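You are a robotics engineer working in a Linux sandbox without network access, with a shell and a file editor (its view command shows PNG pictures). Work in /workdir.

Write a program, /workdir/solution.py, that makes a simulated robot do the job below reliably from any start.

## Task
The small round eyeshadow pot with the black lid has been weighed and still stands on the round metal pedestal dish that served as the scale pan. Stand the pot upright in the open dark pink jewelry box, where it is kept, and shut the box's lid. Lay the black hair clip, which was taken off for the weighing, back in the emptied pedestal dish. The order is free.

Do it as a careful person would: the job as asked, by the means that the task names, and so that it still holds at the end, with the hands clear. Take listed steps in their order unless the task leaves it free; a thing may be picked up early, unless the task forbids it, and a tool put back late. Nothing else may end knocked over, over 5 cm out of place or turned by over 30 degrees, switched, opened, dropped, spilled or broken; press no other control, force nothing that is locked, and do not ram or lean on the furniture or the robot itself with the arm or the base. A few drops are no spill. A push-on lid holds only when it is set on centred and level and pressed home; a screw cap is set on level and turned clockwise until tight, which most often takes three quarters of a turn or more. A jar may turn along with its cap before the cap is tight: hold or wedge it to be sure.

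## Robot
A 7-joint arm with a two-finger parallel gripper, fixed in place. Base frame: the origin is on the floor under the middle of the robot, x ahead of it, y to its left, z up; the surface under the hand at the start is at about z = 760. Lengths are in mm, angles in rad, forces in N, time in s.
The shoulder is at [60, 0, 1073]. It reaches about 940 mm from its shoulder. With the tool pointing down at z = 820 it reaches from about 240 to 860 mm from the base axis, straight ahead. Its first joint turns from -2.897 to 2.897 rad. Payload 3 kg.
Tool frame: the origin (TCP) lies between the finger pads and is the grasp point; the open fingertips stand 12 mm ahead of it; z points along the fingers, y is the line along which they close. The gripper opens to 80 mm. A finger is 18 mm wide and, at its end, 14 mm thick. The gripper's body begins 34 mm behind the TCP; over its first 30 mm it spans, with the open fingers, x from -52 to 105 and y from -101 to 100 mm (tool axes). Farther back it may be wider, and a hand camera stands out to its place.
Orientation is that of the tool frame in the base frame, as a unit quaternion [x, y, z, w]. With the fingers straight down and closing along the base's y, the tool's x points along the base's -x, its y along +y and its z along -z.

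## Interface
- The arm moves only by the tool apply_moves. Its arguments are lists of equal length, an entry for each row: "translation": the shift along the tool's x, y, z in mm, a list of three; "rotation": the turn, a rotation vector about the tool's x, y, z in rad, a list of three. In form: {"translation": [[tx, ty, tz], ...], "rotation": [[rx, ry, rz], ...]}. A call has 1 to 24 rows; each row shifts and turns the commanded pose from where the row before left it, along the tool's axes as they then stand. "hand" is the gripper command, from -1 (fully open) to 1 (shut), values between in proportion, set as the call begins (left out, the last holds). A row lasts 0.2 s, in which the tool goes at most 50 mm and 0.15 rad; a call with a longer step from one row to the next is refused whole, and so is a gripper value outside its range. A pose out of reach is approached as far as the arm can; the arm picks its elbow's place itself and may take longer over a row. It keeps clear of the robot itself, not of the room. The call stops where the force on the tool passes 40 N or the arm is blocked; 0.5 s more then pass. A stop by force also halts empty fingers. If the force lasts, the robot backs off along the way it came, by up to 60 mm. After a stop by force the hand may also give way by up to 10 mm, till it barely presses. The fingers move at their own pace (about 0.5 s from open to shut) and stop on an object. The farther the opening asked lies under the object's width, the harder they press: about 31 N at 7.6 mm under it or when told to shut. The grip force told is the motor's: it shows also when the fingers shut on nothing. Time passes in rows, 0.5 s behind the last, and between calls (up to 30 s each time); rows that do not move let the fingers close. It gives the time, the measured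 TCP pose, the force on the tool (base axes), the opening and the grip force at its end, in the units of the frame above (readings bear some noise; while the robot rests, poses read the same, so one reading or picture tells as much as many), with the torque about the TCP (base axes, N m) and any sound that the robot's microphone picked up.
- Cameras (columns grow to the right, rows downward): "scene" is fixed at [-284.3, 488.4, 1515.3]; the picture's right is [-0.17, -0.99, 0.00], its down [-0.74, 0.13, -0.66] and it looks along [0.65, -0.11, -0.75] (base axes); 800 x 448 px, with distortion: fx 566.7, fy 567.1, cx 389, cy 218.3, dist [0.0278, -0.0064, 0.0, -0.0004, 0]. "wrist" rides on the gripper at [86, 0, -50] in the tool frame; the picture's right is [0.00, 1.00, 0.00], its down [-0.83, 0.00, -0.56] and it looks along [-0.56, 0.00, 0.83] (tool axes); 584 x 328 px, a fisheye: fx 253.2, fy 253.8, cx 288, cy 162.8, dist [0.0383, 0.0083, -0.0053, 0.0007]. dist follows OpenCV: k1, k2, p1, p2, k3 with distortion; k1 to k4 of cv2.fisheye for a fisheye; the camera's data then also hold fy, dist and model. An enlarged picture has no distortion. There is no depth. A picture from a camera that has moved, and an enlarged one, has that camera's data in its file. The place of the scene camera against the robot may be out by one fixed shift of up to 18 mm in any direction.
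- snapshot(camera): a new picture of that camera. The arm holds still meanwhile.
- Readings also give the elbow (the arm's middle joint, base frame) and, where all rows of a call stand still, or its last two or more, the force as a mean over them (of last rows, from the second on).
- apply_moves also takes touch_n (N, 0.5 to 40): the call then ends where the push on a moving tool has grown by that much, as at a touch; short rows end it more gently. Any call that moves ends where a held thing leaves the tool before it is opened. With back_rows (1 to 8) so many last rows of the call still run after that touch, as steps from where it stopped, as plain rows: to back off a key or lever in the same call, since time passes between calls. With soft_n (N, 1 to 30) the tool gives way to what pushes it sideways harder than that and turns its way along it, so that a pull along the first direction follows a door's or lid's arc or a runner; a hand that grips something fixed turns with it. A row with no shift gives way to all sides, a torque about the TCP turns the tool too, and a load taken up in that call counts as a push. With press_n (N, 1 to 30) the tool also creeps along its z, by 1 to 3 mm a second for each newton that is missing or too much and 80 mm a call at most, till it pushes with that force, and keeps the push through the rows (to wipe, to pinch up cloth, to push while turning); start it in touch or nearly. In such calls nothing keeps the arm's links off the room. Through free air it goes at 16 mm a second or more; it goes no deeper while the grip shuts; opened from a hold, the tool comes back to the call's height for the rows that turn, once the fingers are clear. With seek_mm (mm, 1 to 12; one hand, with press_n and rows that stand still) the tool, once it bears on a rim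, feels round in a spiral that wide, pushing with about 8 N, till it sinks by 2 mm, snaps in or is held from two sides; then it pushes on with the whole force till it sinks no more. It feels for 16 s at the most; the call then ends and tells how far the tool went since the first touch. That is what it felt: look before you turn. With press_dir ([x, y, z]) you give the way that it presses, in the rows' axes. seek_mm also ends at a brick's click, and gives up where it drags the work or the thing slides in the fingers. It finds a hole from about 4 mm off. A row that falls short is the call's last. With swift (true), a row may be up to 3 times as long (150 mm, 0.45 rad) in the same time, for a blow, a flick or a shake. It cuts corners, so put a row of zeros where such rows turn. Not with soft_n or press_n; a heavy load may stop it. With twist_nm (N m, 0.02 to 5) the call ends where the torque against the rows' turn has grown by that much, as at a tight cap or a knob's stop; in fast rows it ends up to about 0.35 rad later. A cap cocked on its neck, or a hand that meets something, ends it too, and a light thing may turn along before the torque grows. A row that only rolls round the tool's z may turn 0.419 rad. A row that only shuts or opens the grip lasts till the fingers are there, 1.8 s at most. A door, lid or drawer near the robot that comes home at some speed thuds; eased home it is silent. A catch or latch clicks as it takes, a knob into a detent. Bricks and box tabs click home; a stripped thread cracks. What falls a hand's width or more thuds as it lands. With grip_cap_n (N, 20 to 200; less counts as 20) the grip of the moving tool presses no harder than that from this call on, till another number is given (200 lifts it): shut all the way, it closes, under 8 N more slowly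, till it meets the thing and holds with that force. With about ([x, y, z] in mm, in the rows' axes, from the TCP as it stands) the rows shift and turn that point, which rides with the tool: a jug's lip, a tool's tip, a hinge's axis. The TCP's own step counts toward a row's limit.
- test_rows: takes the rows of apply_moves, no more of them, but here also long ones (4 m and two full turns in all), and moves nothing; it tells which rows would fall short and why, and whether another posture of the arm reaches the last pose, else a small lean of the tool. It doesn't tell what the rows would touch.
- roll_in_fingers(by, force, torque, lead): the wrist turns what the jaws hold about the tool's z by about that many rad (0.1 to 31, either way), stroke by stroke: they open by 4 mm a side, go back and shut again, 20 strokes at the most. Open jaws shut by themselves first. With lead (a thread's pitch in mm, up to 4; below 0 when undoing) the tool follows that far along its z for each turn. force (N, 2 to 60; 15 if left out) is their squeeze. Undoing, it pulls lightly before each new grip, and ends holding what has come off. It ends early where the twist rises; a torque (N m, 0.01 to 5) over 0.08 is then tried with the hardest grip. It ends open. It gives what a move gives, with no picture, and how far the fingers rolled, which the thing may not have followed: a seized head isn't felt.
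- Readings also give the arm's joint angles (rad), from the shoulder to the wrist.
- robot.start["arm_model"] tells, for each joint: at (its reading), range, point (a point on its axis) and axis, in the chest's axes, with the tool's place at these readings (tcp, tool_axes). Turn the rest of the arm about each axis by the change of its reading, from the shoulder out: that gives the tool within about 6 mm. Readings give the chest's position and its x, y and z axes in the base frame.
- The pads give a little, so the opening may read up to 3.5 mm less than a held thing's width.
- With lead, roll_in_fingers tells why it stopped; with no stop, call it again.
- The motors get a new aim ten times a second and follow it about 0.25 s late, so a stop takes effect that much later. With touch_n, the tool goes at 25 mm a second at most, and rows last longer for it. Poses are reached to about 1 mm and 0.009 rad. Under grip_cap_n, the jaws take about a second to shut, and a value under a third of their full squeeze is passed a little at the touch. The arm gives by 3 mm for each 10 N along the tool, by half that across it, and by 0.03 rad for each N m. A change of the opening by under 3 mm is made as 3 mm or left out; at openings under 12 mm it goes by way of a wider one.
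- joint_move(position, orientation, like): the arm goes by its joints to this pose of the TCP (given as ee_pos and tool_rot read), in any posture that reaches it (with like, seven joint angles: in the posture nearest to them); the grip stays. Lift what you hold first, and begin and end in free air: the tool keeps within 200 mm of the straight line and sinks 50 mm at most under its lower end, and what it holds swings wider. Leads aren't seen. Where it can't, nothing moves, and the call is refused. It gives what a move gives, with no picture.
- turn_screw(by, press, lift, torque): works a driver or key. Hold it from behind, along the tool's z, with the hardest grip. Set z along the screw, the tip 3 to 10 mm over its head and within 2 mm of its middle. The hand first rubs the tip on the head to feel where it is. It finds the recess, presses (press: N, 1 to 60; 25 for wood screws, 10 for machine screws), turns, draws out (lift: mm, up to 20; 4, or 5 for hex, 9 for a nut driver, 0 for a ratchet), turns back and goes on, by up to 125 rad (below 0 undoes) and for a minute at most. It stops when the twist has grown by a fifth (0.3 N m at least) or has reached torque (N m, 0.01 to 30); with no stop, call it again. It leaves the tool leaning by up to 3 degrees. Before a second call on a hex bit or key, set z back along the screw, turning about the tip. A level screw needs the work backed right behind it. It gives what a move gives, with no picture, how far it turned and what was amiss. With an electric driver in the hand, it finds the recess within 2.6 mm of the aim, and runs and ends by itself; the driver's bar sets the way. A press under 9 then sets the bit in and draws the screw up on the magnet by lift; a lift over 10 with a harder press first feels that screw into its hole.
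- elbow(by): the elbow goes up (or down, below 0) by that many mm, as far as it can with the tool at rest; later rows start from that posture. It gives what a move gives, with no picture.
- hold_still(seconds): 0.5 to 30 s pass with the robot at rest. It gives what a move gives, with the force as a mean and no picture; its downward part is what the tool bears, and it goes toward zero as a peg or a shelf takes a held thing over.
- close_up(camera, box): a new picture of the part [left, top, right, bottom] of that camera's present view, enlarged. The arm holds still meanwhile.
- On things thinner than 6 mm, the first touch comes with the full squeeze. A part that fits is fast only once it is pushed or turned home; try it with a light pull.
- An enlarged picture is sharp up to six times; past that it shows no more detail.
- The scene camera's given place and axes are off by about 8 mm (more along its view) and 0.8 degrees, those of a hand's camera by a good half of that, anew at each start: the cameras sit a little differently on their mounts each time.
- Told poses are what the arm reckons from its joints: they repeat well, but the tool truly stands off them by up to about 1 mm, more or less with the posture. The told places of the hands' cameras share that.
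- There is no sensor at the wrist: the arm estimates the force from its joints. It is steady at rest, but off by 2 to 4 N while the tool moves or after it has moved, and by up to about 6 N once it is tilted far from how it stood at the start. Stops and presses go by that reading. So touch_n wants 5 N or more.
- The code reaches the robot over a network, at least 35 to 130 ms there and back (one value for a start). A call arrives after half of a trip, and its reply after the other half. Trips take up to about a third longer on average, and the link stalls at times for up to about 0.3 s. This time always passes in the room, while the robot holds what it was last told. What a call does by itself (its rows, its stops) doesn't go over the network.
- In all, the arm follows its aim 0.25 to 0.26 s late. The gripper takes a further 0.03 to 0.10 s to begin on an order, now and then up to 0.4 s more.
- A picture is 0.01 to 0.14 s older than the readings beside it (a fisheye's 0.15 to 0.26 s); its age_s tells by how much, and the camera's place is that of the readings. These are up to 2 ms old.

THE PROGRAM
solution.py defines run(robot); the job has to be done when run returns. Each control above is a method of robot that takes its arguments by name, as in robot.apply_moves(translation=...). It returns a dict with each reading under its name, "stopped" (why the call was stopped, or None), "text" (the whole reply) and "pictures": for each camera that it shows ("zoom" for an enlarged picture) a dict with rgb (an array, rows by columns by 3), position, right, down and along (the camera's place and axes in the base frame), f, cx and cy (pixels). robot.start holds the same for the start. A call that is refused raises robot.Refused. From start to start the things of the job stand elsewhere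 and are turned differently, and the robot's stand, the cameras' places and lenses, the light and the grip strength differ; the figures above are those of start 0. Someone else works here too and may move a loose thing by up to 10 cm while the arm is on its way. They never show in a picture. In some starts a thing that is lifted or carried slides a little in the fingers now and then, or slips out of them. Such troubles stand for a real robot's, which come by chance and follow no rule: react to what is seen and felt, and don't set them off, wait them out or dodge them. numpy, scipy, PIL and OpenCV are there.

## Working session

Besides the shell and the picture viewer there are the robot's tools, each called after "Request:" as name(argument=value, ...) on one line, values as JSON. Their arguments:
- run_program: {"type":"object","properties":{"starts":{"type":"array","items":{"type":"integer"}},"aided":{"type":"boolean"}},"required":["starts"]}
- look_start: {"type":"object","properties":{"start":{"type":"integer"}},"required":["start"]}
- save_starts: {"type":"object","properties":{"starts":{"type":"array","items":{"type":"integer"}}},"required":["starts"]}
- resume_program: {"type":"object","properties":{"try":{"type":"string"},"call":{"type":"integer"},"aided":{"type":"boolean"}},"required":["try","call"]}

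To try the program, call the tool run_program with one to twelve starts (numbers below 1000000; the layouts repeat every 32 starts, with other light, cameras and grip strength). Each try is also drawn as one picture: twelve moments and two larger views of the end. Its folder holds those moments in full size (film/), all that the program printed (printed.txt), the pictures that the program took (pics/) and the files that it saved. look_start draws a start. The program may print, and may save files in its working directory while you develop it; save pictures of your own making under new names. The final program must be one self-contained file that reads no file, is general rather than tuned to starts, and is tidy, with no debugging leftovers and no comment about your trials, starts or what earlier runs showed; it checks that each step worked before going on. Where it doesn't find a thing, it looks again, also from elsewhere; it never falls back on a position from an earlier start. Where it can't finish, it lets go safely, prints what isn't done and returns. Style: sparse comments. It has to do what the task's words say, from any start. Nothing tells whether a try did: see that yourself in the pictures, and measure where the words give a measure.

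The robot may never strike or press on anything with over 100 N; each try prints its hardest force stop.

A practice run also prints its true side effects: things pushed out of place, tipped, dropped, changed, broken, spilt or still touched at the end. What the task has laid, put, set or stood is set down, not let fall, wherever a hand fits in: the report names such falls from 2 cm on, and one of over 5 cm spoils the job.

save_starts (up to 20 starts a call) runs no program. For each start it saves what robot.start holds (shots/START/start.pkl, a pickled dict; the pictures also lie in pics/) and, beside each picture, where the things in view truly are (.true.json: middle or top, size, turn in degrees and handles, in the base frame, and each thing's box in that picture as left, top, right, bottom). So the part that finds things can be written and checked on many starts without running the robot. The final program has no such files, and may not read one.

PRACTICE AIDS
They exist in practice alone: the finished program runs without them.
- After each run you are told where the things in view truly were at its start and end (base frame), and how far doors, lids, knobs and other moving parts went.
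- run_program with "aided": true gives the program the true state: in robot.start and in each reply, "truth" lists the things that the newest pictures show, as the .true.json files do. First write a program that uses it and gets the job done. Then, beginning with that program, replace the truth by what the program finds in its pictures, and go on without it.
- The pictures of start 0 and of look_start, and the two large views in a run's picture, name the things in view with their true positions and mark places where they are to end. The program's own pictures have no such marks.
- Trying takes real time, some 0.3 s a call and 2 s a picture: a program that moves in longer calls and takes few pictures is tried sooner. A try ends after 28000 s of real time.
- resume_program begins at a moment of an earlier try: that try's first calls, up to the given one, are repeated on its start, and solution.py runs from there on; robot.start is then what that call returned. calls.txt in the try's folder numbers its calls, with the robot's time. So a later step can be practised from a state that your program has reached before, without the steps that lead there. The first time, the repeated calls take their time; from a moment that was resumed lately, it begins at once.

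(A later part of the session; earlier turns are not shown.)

View /workdir/dev/m_scene_0.png

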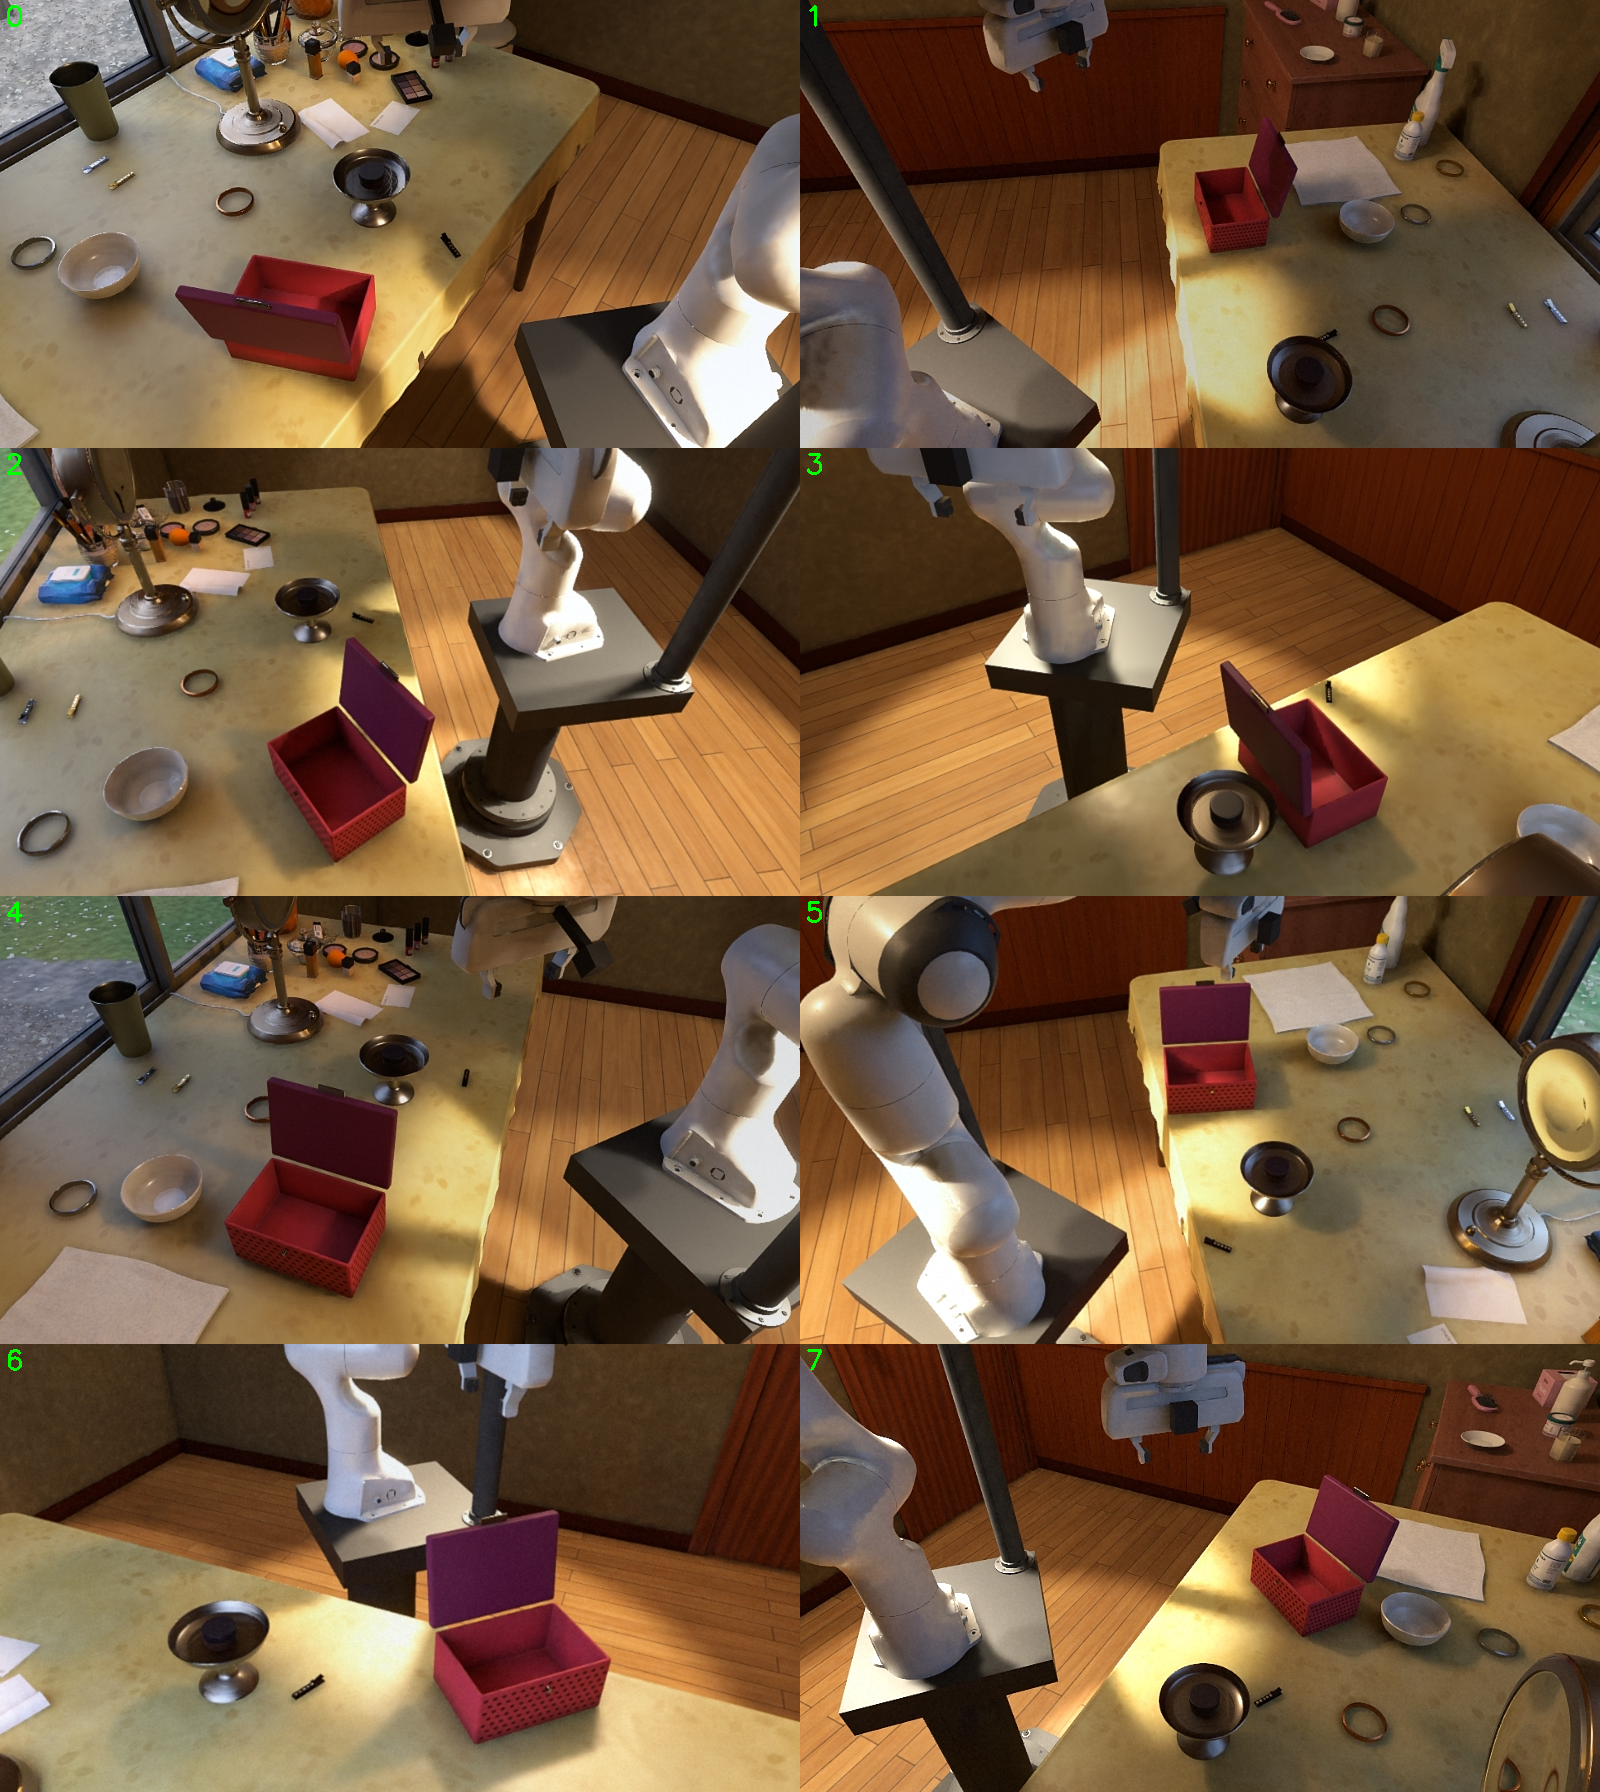

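View /workdir/dev/m_wrist_0.png

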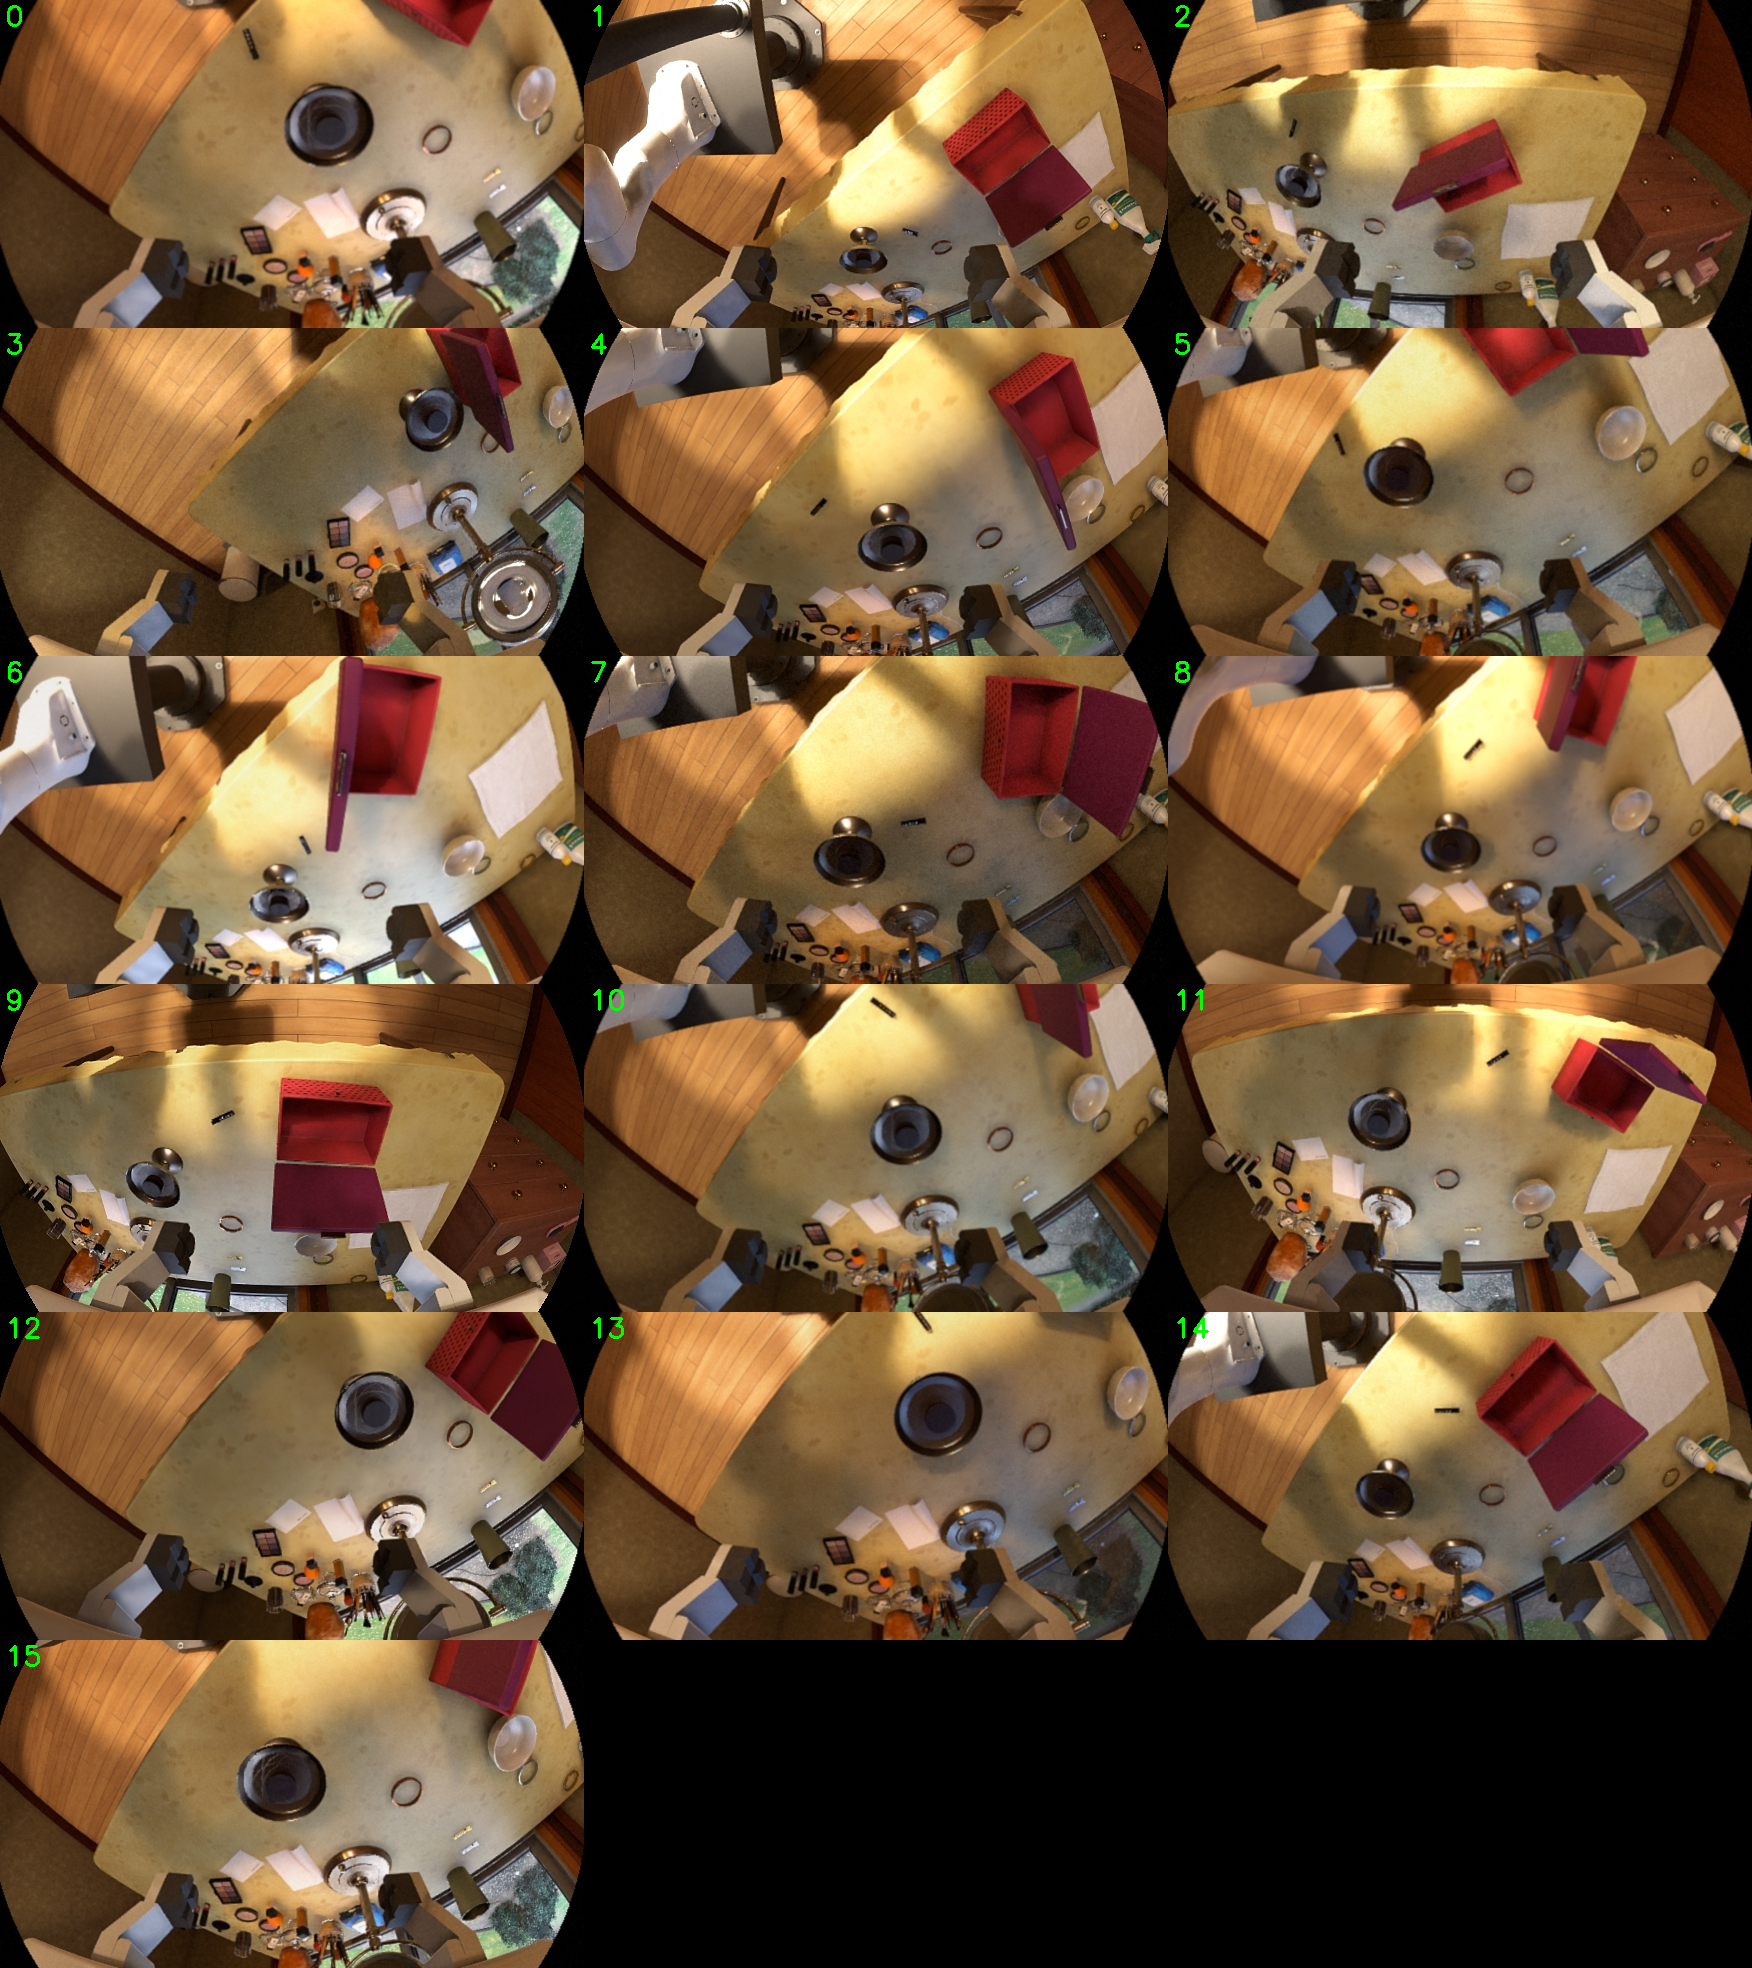

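```bash
cd /workdir; cat > dev/summ.py <<'E'
import json,pickle,numpy as np
def truth(s):
    T={}
    for c in('scene','wrist'):
        for t in json.load(open(f'shots/{s}/pics/000_{c}.true.json'))['things']: T.setdefault(t['name'],t)
    return T
if __name__=='__main__':
  for s in range(32):
    T=truth(s)
    p=np.array(T['eyeshadow pot']['centre'][:2]); c=T['hair clip']; l=T['jewelry box lid']
    ax=np.array(l['axis'][:2]); pv=np.array(l['pivot'][:2]); h=np.array(l['handles'][0][:2])
    f=(pv-h)/np.linalg.norm(pv-h); b=pv+f*67
    rad=b/np.linalg.norm(b)
    cc=np.array(c['centre'][:2])
    loc=lambda q:np.round([(q-b)@f,(q-b)@np.array([-f[1],f[0]])]).astype(int)
    print(s,'pot',p.astype(int),'r',int(np.linalg.norm(p)),'box',b.round().astype(int),'r',int(np.linalg.norm(b)),'front-rad',int(np.degrees(np.arctan2(rad[0]*f[1]-rad[1]*f[0],rad@f))),'clip',cc.astype(int),'r',int(np.linalg.norm(cc)),'dish@box',loc(p),'clip@box',loc(cc),'clip-dish',int(np.linalg.norm(cc-p)),l['now'],c['size'],c['foot_top_z'], [n for n in T if n not in('eyeshadow pot','case','jewelry box lid','hair clip','clip stand','eyeshadow pot lid','pedestal dish','black hair clip arm','jewelry box','mirror head')])
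E
python3 dev/summ.py
```

```text
0 pot [426 408] r 589 box [195 546] r 579 front-rad -92 clip [319 291] r 431 dish@box [266 -41] clip@box [ 211 -189] clip-dish 158 100.0 [52.0, 11.0, 7.0] [760.0, 767.0] []
1 pot [440 427] r 613 box [ 96 718] r 724 front-rad 144 clip [421 562] r 702 dish@box [-20 450] clip@box [-106  345] clip-dish 136 100.0 [52.0, 11.0, 7.0] [760.0, 767.0] []
2 pot [540 -55] r 542 box [515 353] r 624 front-rad -5 clip [427 -77] r 433 dish@box [-174 -370] clip@box [-284 -335] clip-dish 115 100.0 [52.0, 11.0, 7.0] [760.0, 767.0] []
3 pot [496 409] r 642 box [359 513] r 625 front-rad 74 clip [129 544] r 559 dish@box [-167  -41] clip@box [169 158] clip-dish 391 100.0 [52.0, 11.0, 7.0] [760.0, 767.0] []
4 pot [445 431] r 619 box [198 701] r 728 front-rad 55 clip [413 280] r 498 dish@box [-366  -14] clip@box [-461  108] clip-dish 154 100.0 [52.0, 11.0, 7.0] [760.0, 767.0] []
5 pot [360 417] r 550 box [104 604] r 613 front-rad -132 clip [326 272] r 424 dish@box [305  87] clip@box [398 -29] clip-dish 148 100.0 [52.0, 11.0, 7.0] [760.0, 767.0] []
6 pot [415 472] r 628 box [ 50 639] r 640 front-rad 4 clip [315 529] r 615 dish@box [-167 -365] clip@box [-110 -265] clip-dish 115 100.0 [52.0, 11.0, 7.0] [760.0, 767.0] []
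7 pot [413 421] r 589 box [183 723] r 745 front-rad -157 clip [385 547] r 668 dish@box [332 184] clip@box [203 175] clip-dish 129 100.0 [52.0, 11.0, 7.0] [760.0, 767.0] []
8 pot [494 341] r 600 box [147 586] r 604 front-rad 4 clip [298 387] r 488 dish@box [-181 -385] clip@box [-170 -184] clip-dish 201 100.0 [52.0, 11.0, 7.0] [760.0, 767.0] []
9 pot [573  40] r 574 box [448 413] r 609 front-rad 132 clip [457 201] r 499 dish@box [-157  360] clip@box [-27 210] clip-dish 198 100.0 [52.0, 11.0, 7.0] [760.0, 767.0] []
10 pot [375 503] r 627 box [ 47 757] r 758 front-rad 31 clip [162 461] r 488 dish@box [-378 -169] clip@box [-315   38] clip-dish 217 100.0 [52.0, 11.0, 7.0] [760.0, 767.0] []
11 pot [540 -60] r 543 box [471 419] r 630 front-rad -62 clip [434 180] r 469 dish@box [ 233 -425] clip@box [  50 -237] clip-dish 262 100.0 [52.0, 11.0, 7.0] [760.0, 767.0] []
12 pot [380 384] r 540 box [253 600] r 651 front-rad 177 clip [149 511] r 532 dish@box [142 207] clip@box [125 -56] clip-dish 263 100.0 [52.0, 11.0, 7.0] [760.0, 767.0] []
13 pot [421 414] r 590 box [130 637] r 649 front-rad -75 clip [282 391] r 482 dish@box [ 278 -239] clip@box [ 138 -254] clip-dish 140 100.0 [52.0, 11.0, 7.0] [760.0, 767.0] []
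14 pot [385 378] r 539 box [179 681] r 703 front-rad 154 clip [227 513] r 560 dish@box [ 98 353] clip@box [ 97 145] clip-dish 207 100.0 [52.0, 11.0, 7.0] [760.0, 767.0] []
15 pot [443 391] r 590 box [209 715] r 744 front-rad 4 clip [161 571] r 593 dish@box [-270 -295] clip@box [-150   18] clip-dish 334 100.0 [52.0, 11.0, 7.0] [760.0, 767.0] []
16 pot [440 324] r 546 box [ 70 563] r 567 front-rad -162 clip [296 419] r 513 dish@box [300 323] clip@box [181 198] clip-dish 172 100.0 [52.0, 11.0, 7.0] [760.0, 767.0] []
17 pot [454 440] r 632 box [203 662] r 692 front-rad 136 clip [295 429] r 520 dish@box [-109  317] clip@box [ 35 248] clip-dish 159 100.0 [52.0, 11.0, 7.0] [760.0, 767.0] []
18 pot [418 416] r 589 box [230 708] r 744 front-rad 66 clip [ 71 597] r 601 dish@box [-335   94] clip@box [ 45 189] clip-dish 391 100.0 [52.0, 11.0, 7.0] [760.0, 767.0] []
19 pot [512  90] r 519 box [471 620] r 778 front-rad 27 clip [495 322] r 590 dish@box [-515 -133] clip@box [-289  -76] clip-dish 232 100.0 [52.0, 11.0, 7.0] [760.0, 767.0] []
20 pot [590  48] r 591 box [586 563] r 812 front-rad -64 clip [515 311] r 601 dish@box [ 185 -481] clip@box [  22 -261] clip-dish 273 100.0 [52.0, 11.0, 7.0] [760.0, 767.0] []
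21 pot [445 390] r 591 box [114 581] r 591 front-rad -160 clip [342 450] r 565 dish@box [237 300] clip@box [163 207] clip-dish 119 100.0 [52.0, 11.0, 7.0] [760.0, 767.0] []
22 pot [547  40] r 548 box [496 541] r 734 front-rad 127 clip [437 389] r 585 dish@box [-95 494] clip@box [ 46 157] clip-dish 365 100.0 [52.0, 11.0, 7.0] [760.0, 767.0] []
23 pot [531 374] r 649 box [390 612] r 725 front-rad 156 clip [289 387] r 483 dish@box [ 17 277] clip@box [210 130] clip-dish 242 100.0 [52.0, 11.0, 7.0] [760.0, 767.0] []
24 pot [630 -10] r 630 box [611 288] r 675 front-rad 171 clip [450  43] r 452 dish@box [ 68 290] clip@box [225 187] clip-dish 187 100.0 [52.0, 11.0, 7.0] [760.0, 767.0] []
25 pot [420 414] r 589 box [ 73 592] r 596 front-rad -6 clip [259 414] r 488 dish@box [ -94 -378] clip@box [-131 -222] clip-dish 161 100.0 [52.0, 11.0, 7.0] [760.0, 767.0] []
26 pot [590 -42] r 591 box [596 420] r 729 front-rad -21 clip [492 277] r 564 dish@box [-112 -449] clip@box [-134 -116] clip-dish 333 100.0 [52.0, 11.0, 7.0] [760.0, 767.0] []
27 pot [392 449] r 596 box [ 34 760] r 760 front-rad -169 clip [375 317] r 491 dish@box [360 309] clip@box [488 273] clip-dish 133 100.0 [52.0, 11.0, 7.0] [760.0, 767.0] []
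28 pot [458 376] r 592 box [200 653] r 682 front-rad 98 clip [270 450] r 524 dish@box [-296  236] clip@box [-99 190] clip-dish 202 100.0 [52.0, 11.0, 7.0] [760.0, 767.0] []
29 pot [492 413] r 642 box [100 788] r 794 front-rad -56 clip [323 349] r 475 dish@box [ 189 -508] clip@box [   9 -492] clip-dish 180 100.0 [52.0, 11.0, 7.0] [760.0, 767.0] []
30 pot [607  90] r 613 box [560 598] r 819 front-rad 80 clip [533 331] r 627 dish@box [-430  275] clip@box [-194  185] clip-dish 252 100.0 [52.0, 11.0, 7.0] [760.0, 767.0] []
31 pot [479 426] r 641 box [249 741] r 782 front-rad -125 clip [400 537] r 669 dish@box [390   4] clip@box [254   4] clip-dish 136 100.0 [52.0, 11.0, 7.0] [760.0, 767.0] []
```

```bash
cd /workdir; cat > dev/lib0.py <<'E'
import numpy as np, cv2, pickle
from scipy.spatial.transform import Rotation as Rot

def down(yaw):
    return Rot.from_euler('z', yaw).as_matrix() @ np.diag([-1., 1., -1.])

class Arm:
    def __init__(s, robot):
        s.r = robot; s.take(robot.start)
        s.p = s.pos.copy(); s.R = s.rot.copy()
    def take(s, r):
        s.last = r
        if 'ee_pos' in r:
            s.pos = np.array(r['ee_pos'], float); s.rot = Rot.from_quat(r['tool_rot']).as_matrix()
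        return r
    def rows(s, way, step=45., turn=.14):
        p, R = s.p, s.R; T = []; W = []
        for p1, R1 in way:
            p1 = np.array(p1, float); R1 = R if R1 is None else R1
            rv = Rot.from_matrix(R.T @ R1).as_rotvec()
            n = max(1, int(np.ceil(max(np.linalg.norm(p1 - p) / step, np.linalg.norm(rv) / turn))))
            d = (p1 - p) / n
            for i in range(n):
                T.append((R.T @ d).tolist()); W.append((rv / n).tolist())
                R = R @ Rot.from_rotvec(rv / n).as_matrix()
            p = p1
        return T, W, p, R
    def path(s, way, step=45., turn=.14, **k):
        T, W, p, R = s.rows(way, step, turn)
        for i in range(0, len(T), 24):
            r = s.take(s.r.apply_moves(translation=T[i:i+24], rotation=W[i:i+24], **k))
            if r['stopped']:
                s.p, s.R = s.pos.copy(), s.rot.copy(); return r
        s.p, s.R = p, R
        return r
    def go(s, p, R=None, **k):
        return s.path([(p, R)], **k)
    def grip(s, h, n=3, **k):
        return s.take(s.r.apply_moves(translation=[[0,0,0]]*n, rotation=[[0,0,0]]*n, hand=h, **k))

def project(c, P):
    P = np.atleast_2d(P) - np.array(c['position'])
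    x, y, z = P @ np.array(c['right']), P @ np.array(c['down']), P @ np.array(c['along'])
    k = c.get('dist'); fy = c.get('fy', c['f'])
    if c.get('model') == 'fisheye':
        r = np.hypot(x, y) + 1e-9; t = np.arctan2(r, z); t2 = t * t
        g = t * (1 + t2 * (k[0] + t2 * (k[1] + t2 * (k[2] + t2 * k[3])))) / r
        a, b = x * g, y * g
    else:
        a, b = x / z, y / z
        if k is not None:
            r2 = a*a + b*b; g = 1 + r2*(k[0] + r2*(k[1] + r2*k[4]))
            a, b = a*g + 2*k[2]*a*b + k[3]*(r2+2*a*a), b*g + k[2]*(r2+2*b*b) + 2*k[3]*a*b
    return np.stack([c['f'] * a + c['cx'], fy * b + c['cy']], -1)

def zoom(robot, cam, c, P, half):
    u = project(c, P)[0]
    H, W = c['rgb'].shape[:2]
    b = [int(max(0, u[0]-half)), int(max(0, u[1]-half*.6)), int(min(W, u[0]+half)), int(min(H, u[1]+half*.6))]
    return robot.close_up(camera=cam, box=b)
def things(r):
    t = r['truth']
    if isinstance(t, dict): t = t.get('things', t)
    return {a['name']: a for a in t} if isinstance(t, list) else t
E
cat dev/lib0.py - > solution.py <<'E'
def run(robot):
    a = Arm(robot)
    print(robot.start['truth'])
    sc = robot.start['pictures']['scene']
    P = np.array([60., 480, 1080])
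    P = np.array([120., 420, 1100])
    for yaw in (0, 1.57, 3.14):
        r = a.go(P, down(yaw))
        print(r['text'], list(r['pictures']))
        r = zoom(robot, 'scene', sc, P + [0,0,70], 200)
        print(r['text'], {k: {x: (y.shape if x=='rgb' else y) for x, y in v.items()} for k, v in r['pictures'].items()})
    a.go([426,408,1100], down(1.57))
    a.go([426,408,960], down(0.8))
    w = robot.snapshot(camera='wrist')['pictures']['wrist']
    r = zoom(robot, 'wrist', w, [426,408,850], 100)
    print(r['text'], {k: {x: (y.shape if x=='rgb' else y) for x, y in v.items()} for k, v in r['pictures'].items()})
    r = zoom(robot, 'scene', sc, [426,408,850], 60)
    a.go([319,291,960], down(0.8))
    a.go([319,291,860], down(0.8))
    w = robot.snapshot(camera='wrist')['pictures']['wrist']
    r = zoom(robot, 'wrist', w, [319,291,765], 60)
    a.go([319,291,1050], down(0.8))
E
```

```text
(no output)
```

Request:
run_program(starts=[0], aided=true)

```text
start 0: the program ran to its end; ended at 18 s after 16 calls; force stops 0; side effects: none; picture: runs/003_start0/film.png
truly, at the start (base frame, mm): eyeshadow pot middle [426.0, 408.0, 844.0], turned -45.0 degrees; case top [195.0, 546.0, 765.0], turned 68.0 degrees; jewelry box lid middle [115.0, 578.0, 910.0], turned to 100.0 degrees (shut 0.0, open 100.0); hair clip middle [319.0, 291.0, 764.0], turned -162.0 degrees; clip stand top [426.0, 408.0, 834.0], turned -45.0 degrees; eyeshadow pot lid middle [426.0, 408.0, 854.0], turned -45.0 degrees; pedestal dish middle [426.0, 408.0, 807.0], turned -45.0 degrees; black hair clip arm middle [319.0, 291.0, 766.0], turned to -0.0 degrees (shut 0.0, open 24.0); jewelry box middle [198.0, 545.0, 802.0], turned 68.0 degrees; mirror head middle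 [703.0, 610.0, 1088.0], turned to -0.0 degrees (shut 0.0, open 180.0)
truly, at the end (base frame, mm): eyeshadow pot middle [426.0, 408.0, 844.0], turned -45.0 degrees; case top [195.0, 546.0, 765.0], turned 68.0 degrees; jewelry box lid middle [115.0, 578.0, 910.0], turned to 100.0 degrees (shut 0.0, open 100.0); hair clip middle [319.0, 291.0, 764.0], turned -162.0 degrees; clip stand top [426.0, 408.0, 834.0], turned -45.0 degrees; eyeshadow pot lid middle [426.0, 408.0, 854.0], turned -45.0 degrees; black hair clip arm middle [319.0, 291.0, 766.0], turned to -0.0 degrees (shut 0.0, open 24.0); pedestal dish middle [426.0, 408.0, 807.0], turned -45.0 degrees; jewelry box middle [198.0, 545.0, 802.0], turned 68.0 degrees
truly, parts that move: jewelry box lid turns from 0 (shut) to 100 (open) degrees: 100 at the start, 100 to 100 on the way, 100 at the end; black hair clip arm turns from 0 (shut) to 24 (open) degrees: -0 at the start, -0 to -0 on the way, -0 at the end; mirror head turns from 0 (shut) to 180 (open) degrees: -0 at the start, -0 to -0 on the way, -0 at the end; mirror light knob turns from 0 (shut) to 120 (open) degrees: 0 at the start, 0 to 0 on the way, 0 at the end; palette lid turns from 0 (shut) to 135 (open) degrees: -0 at the start, -0 to -0 on the way, -0 at the end
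, 1099.7]
tool_rot: [0.0, 1.0, 0.0, 0.001]
ft_force: [0.8, 0.2, 0.3]
ft_torque: [-0.22, -0.01, 0.09]
finger_gap: 80.1
finger_force: 0.1
joint angles: [1.072, -0.421, 0.325, 2.407, 0.143, 1.14, 1.309]
elbow: [9.0, -38.0, 1393.1]
joints allow a turn about the tool's z of: [1.047, -5.236]
chest position: [-0.1, -0.4, 1073.2]
chest axes: [[1.0, 0.0001, -0.0001], [-0.0001, 1.0, 0.0], [0.0001, 0.0, 1.0]] []
1.87 times; it has an f, cx and cy of its own {'zoom': {'position': array([-284.3,  488.4, 1515.3]), 'right': array([-0.1685, -0.9857,  0.    ]), 'down': array([-0.7372,  0.126 , -0.6638]), 'along': array([ 0.6543, -0.1119, -0.7479]), 'f': 1061.6, 'cx': 401.6, 'cy': 379.3, 'age_s': 0.119, 'rgb': (448, 800, 3)}}
t: 5.0
ee_pos: [120.2, 420.1, 1099.8]
tool_rot: [0.708, -0.706, 0.0, 0.0]
ft_force: [-0.4, 0.9, -0.4]
ft_torque: [-0.26, 0.01, 0.16]
finger_gap: 80.1
finger_force: 0.0
joint angles: [1.319, -0.4, 0.099, 2.409, 0.044, 1.131, -0.18]
elbow: [40.1, -43.9, 1396.2]
joints allow a turn about the tool's z of: [2.618, -3.665]
chest position: [-0.1, -0.4, 1073.2]
chest axes: [[1.0, 0.0, 0.0], [0.0, 1.0, 0.0], [0.0, 0.0, 1.0]] []
1.87 times; it has an f, cx and cy of its own {'zoom': {'position': array([-284.3,  488.4, 1515.3]), 'right': array([-0.1685, -0.9857,  0.    ]), 'down': array([-0.7372,  0.126 , -0.6638]), 'along': array([ 0.6543, -0.1119, -0.7479]), 'f': 1061.6, 'cx': 401.6, 'cy': 379.3, 'age_s': 0.071, 'rgb': (448, 800, 3)}}
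t: 8.1
ee_pos: [120.5, 420.0, 1099.7]
tool_rot: [1.0, 0.002, 0.002, 0.0]
ft_force: [0.1, -0.5, 0.0]
ft_torque: [-0.15, 0.0, -0.02]
finger_gap: 80.1
finger_force: 0.1
joint angles: [1.557, -0.4, -0.117, 2.409, -0.054, 1.131, -1.674]
elbow: [69.0, -48.1, 1396.0]
joints allow a turn about the tool's z of: [4.189, -2.094]
chest position: [-0.1, -0.4, 1073.2]
chest axes: [[1.0, 0.0, 0.0], [0.0, 1.0, 0.0], [0.0, 0.0, 1.0]] []
1.87 times; it has an f, cx and cy of its own {'zoom': {'position': array([-284.3,  488.4, 1515.3]), 'right': array([-0.1685, -0.9857,  0.    ]), 'down': array([-0.7372,  0.126 , -0.6638]), 'along': array([ 0.6543, -0.1119, -0.7479]), 'f': 1061.6, 'cx': 401.6, 'cy': 379.3, 'age_s': 0.099, 'rgb': (448, 800, 3)}}
2.68 times; it has an f, cx and cy of its own {'zoom': {'position': array([ 366.7,  346.1, 1009.9]), 'right': array([-0.7172,  0.6969, -0.0011]), 'down': array([0.5764, 0.594 , 0.5613]), 'along': array([ 0.3917,  0.4019, -0.8276]), 'f': 679.3, 'cx': 291.8, 'cy': 371.5, 'age_s': 0.214, 'rgb': (584, 584, 3)}}
```

```bash
cd /workdir; ls runs/003_start0 runs/003_start0/pics runs/003_start0/film; cat runs/003_start0/calls.txt | cut -c1-150; head -c 600 runs/003_start0/printed.txt; cat > dev/grid.py <<'E'
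import sys,cv2,numpy as np
# grid.py out cols height files...
out,cols,h=sys.argv[1],int(sys.argv[2]),int(sys.argv[3])
ims=[cv2.imread(f) for f in sys.argv[4:]]
ims=[cv2.resize(i,(int(i.shape[1]*h/i.shape[0]),h),interpolation=cv2.INTER_AREA) for i in ims]
rows=[np.hstack(ims[i:i+cols]) for i in range(0,len(ims),cols)]
W=max(r.shape[1] for r in rows)
cv2.imwrite(out,np.vstack([np.pad(r,((0,0),(0,W-r.shape[1]),(0,0))) for r in rows]))
E
python3 dev/grid.py dev/g.png 2 448 runs/003_start0/pics/*zoom*.png
```

```text
runs/003_start0:
calls.txt
film
film.png
pics
printed.txt
solution.py

runs/003_start0/film:
00_0s.png
01_0s.png
02_5s.png
03_5s.png
04_5s.png
05_11s.png
06_11s.png
07_18s.png
08_18s.png
09_18s.png
10_18s.png
11_18s.png

runs/003_start0/pics:
000_scene.json
000_scene.png
000_wrist.json
000_wrist.png
002_zoom.json
002_zoom.png
004_zoom.json
004_zoom.png
007_zoom.json
007_zoom.png
011_wrist.json
011_wrist.png
012_zoom.json
012_zoom.png
013_zoom.json
013_zoom.png
016_wrist.json
016_wrist.png
017_zoom.json
017_zoom.png
1 1.9 s apply_moves
2 2.0 s close_up
3 5.0 s apply_moves
4 5.1 s close_up
5 8.1 s apply_moves
6 8.2 s close_up
7 11.4 s apply_moves
8 13.2 s apply_moves
9 13.3 s snapshot
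10 13.4 s close_up
11 13.4 s close_up
12 15.0 s apply_moves
13 16.2 s apply_moves
14 16.3 s snapshot
15 16.3 s close_up
16 17.9 s apply_moves
[{'name': 'eyeshadow pot', 'centre': [426.0, 408.0, 844.0], 'size': [44.0, 43.0, 21.0], 'yaw': -45.0, 'tilt': 0, 'foot_top_z': [834.0, 855.0]}, {'name': 'case', 'top': [195.0, 546.0, 765.0], 'size': [180.0, 120.0], 'yaw': 68.0}, {'name': 'jewelry box lid', 'centre': [115.0, 578.0, 910.0], 'handles': [[101.0, 584.0, 984.0]], 'moves': 'turns', 'axis': [-0.37, -0.93, 0.0], 'pivot': [133.0, 571.0, 845.0], 'now': 100.0, 'shut_open': [0.0, 100.0]}, {'name': 'hair clip', 'centre': [319.0, 291.0, 764.0], 'size': [52.0, 11.0, 7.0], 'yaw': -162.0, 'tilt': 0, 'foot_top_z': [760.0, 767.0]}, {'name': 'clip
```

View /workdir/dev/g.png

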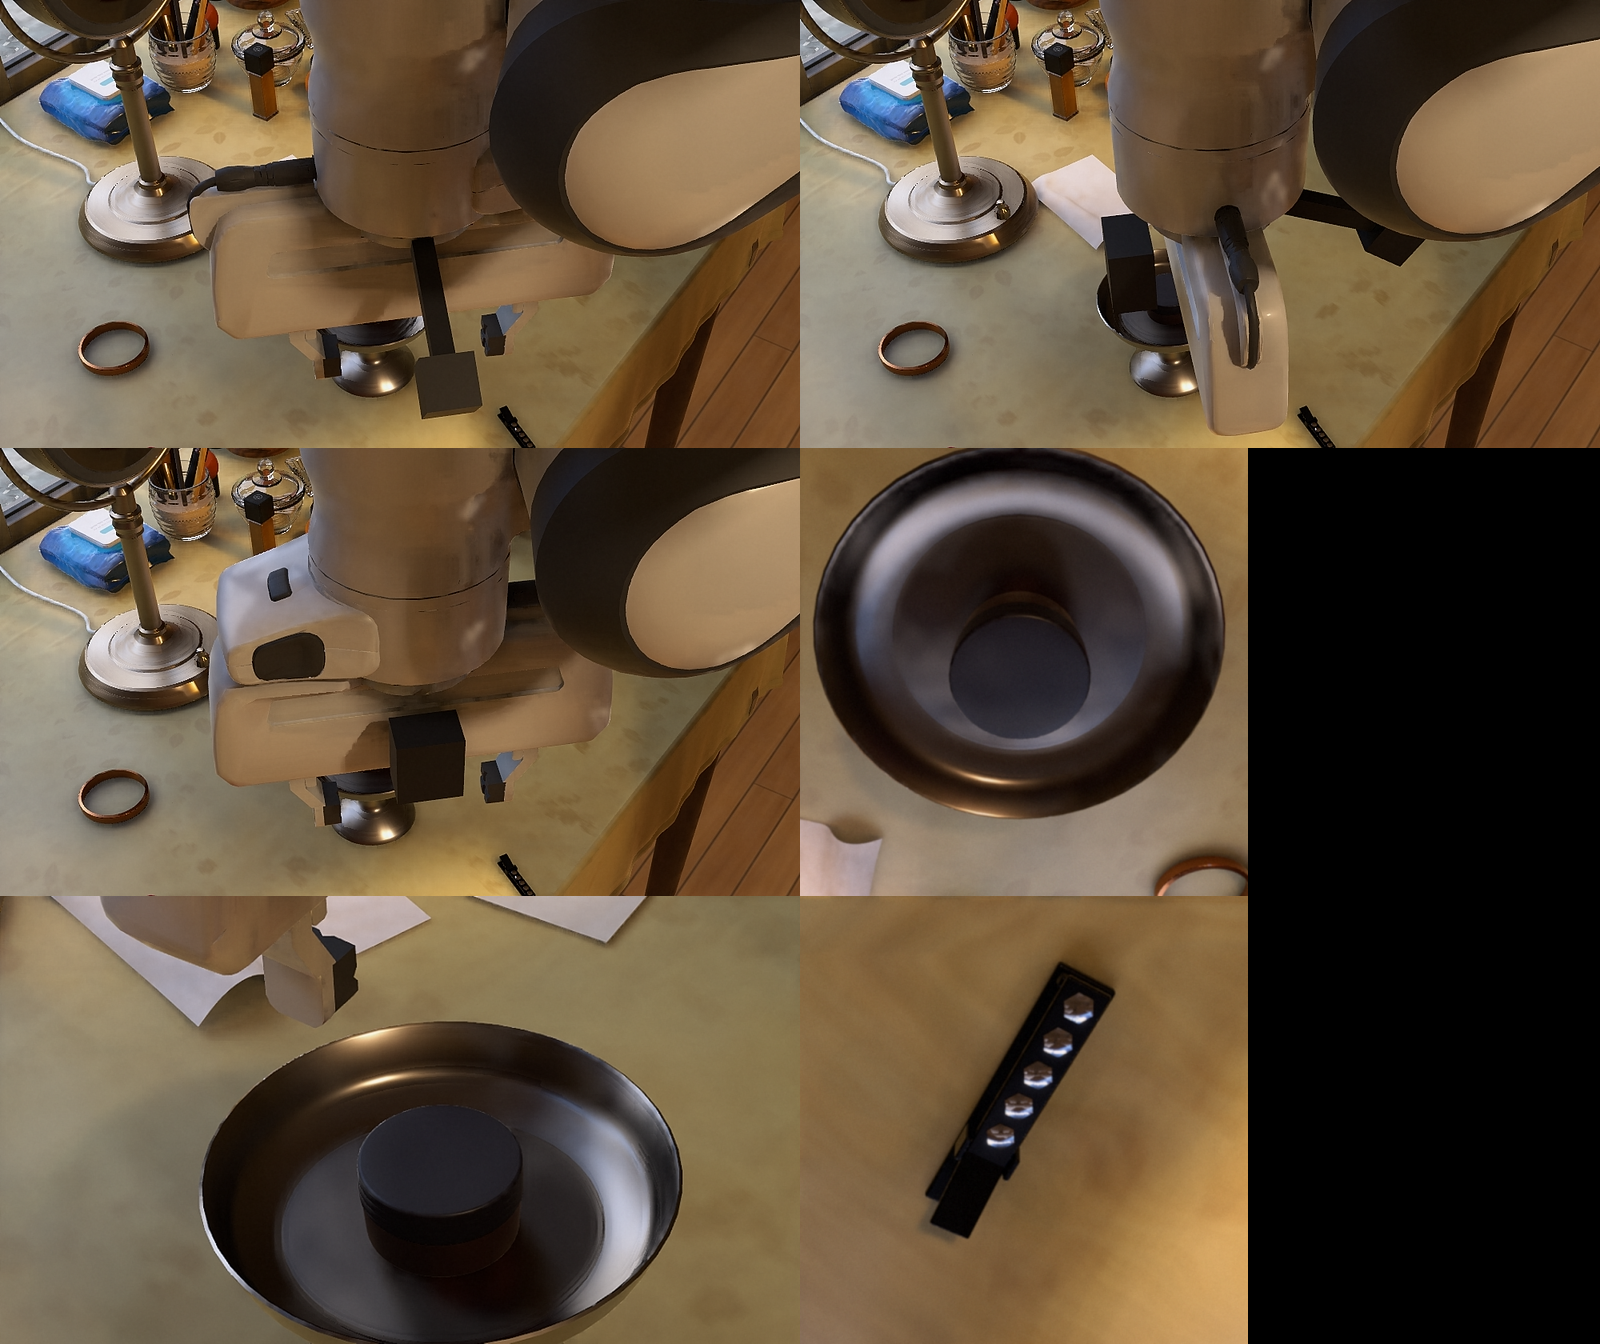

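```bash
cd /workdir; cat dev/lib0.py - > solution.py <<'E'
def run(robot):
    a = Arm(robot)
    sc = robot.start['pictures']['scene']
    P = np.array([330., 330, 1020])
    v = P + [0,0,40] - sc['position']; v /= np.linalg.norm(v)
    z = np.array([0,0,-1.]); z -= v*(z@v); z /= np.linalg.norm(z)
    out = []
    for name in ('x', 'y'):
        if name == 'x':
            x = -v; y = np.cross(z, x)
        else:
            y = v; x = np.cross(y, z)
        R = np.stack([x, y, z], 1)
        r = a.go(P, R)
        print(r['stopped'], r['ee_pos'], r['joint angles'])
        r = zoom(robot, 'scene', sc, P - z*50, 130)
        out.append((a.pos, a.rot, r['pictures']['zoom']))
    pickle.dump(out, open('hand.pkl', 'wb'))
E
```

```text
(no output)
```

Request:
run_program(starts=[0], aided=true)

```text
start 0: the program ran to its end; ended at 7 s after 4 calls; force stops 0; side effects: none; picture: runs/004_start0/film.png
truly, at the start (base frame, mm): eyeshadow pot middle [426.0, 408.0, 844.0], turned -45.0 degrees; case top [195.0, 546.0, 765.0], turned 68.0 degrees; jewelry box lid middle [115.0, 578.0, 910.0], turned to 100.0 degrees (shut 0.0, open 100.0); hair clip middle [319.0, 291.0, 764.0], turned -162.0 degrees; clip stand top [426.0, 408.0, 834.0], turned -45.0 degrees; eyeshadow pot lid middle [426.0, 408.0, 854.0], turned -45.0 degrees; pedestal dish middle [426.0, 408.0, 807.0], turned -45.0 degrees; black hair clip arm middle [319.0, 291.0, 766.0], turned to -0.0 degrees (shut 0.0, open 24.0); jewelry box middle [198.0, 545.0, 802.0], turned 68.0 degrees; mirror head middle [703.0, 610.0, 1088.0], turned to -0.0 degrees (shut 0.0, open 180.0)
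truly, at the end (base frame, mm): eyeshadow pot middle [426.0, 408.0, 844.0], turned -45.0 degrees; jewelry box lid middle [115.0, 578.0, 910.0], turned to 100.0 degrees (shut 0.0, open 100.0); hair clip middle [319.0, 291.0, 764.0], turned -162.0 degrees; clip stand top [426.0, 408.0, 834.0], turned -45.0 degrees; eyeshadow pot lid middle [426.0, 408.0, 854.0], turned -45.0 degrees; pedestal dish middle [426.0, 408.0, 807.0], turned -45.0 degrees; black hair clip arm middle [319.0, 291.0, 766.0], turned to -0.0 degrees (shut 0.0, open 24.0); jewelry box middle [198.0, 545.0, 802.0], turned 68.0 degrees; swatch card middle [689.0, 322.0, 760.0], turned -39.0 degrees; bangle middle [490.0, 656.0, 765.0], turned -45.0 degrees
truly, parts that move: jewelry box lid turns from 0 (shut) to 100 (open) degrees: 100 at the start, 100 to 100 on the way, 100 at the end; black hair clip arm turns from 0 (shut) to 24 (open) degrees: -0 at the start, -0 to -0 on the way, -0 at the end; mirror head turns from 0 (shut) to 180 (open) degrees: -0 at the start, -0 to -0 on the way, -0 at the end
None [330.3, 330.5, 1020.8] [0.841, -0.089, -0.159, 2.311, 0.49, 1.342, 0.723]
None [330.8, 329.7, 1020.2] [-0.99, -1.023, 1.339, 2.21, 1.114, 2.026, 1.77]
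```

```bash
cd /workdir; cat > dev/handv.py <<'E'
import sys; sys.path.insert(0,'dev')
from lib0 import *
out=pickle.load(open('runs/004_start0/hand.pkl','rb'))
ims=[]
for (p,R,c),ax in zip(out,(1,0)):
    us=np.arange(-150,150,1/3); zs=np.arange(-180,30,1/3)
    U,Z=np.meshgrid(us,zs)
    P=p+U.reshape(-1,1)*R[:,ax]+Z.reshape(-1,1)*R[:,2]
    m=project(c,P).reshape(*U.shape,2).astype(np.float32)
    im=cv2.remap(c['rgb'][:,:,::-1],m,None,cv2.INTER_LINEAR)
    im=(255*(im/255)**.6).astype(np.uint8)
    for u in range(-140,150,20):
        cv2.line(im,((u+150)*3,0),((u+150)*3,1000),(0,255,0) if u==0 else (0,120,0),1); cv2.putText(im,str(u),((u+150)*3,12),0,.4,(0,255,255))
    for z in range(-160,30,20):
        cv2.line(im,(0,(z+180)*3),(1000,(z+180)*3),(0,255,0) if z==0 else (0,120,0),1); cv2.putText(im,str(z),(0,(z+180)*3),0,.4,(0,255,255))
    ims.append(im)
cv2.imwrite('dev/g.png',np.hstack(ims))
E
python3 dev/handv.py
```

```text
(no output)
```

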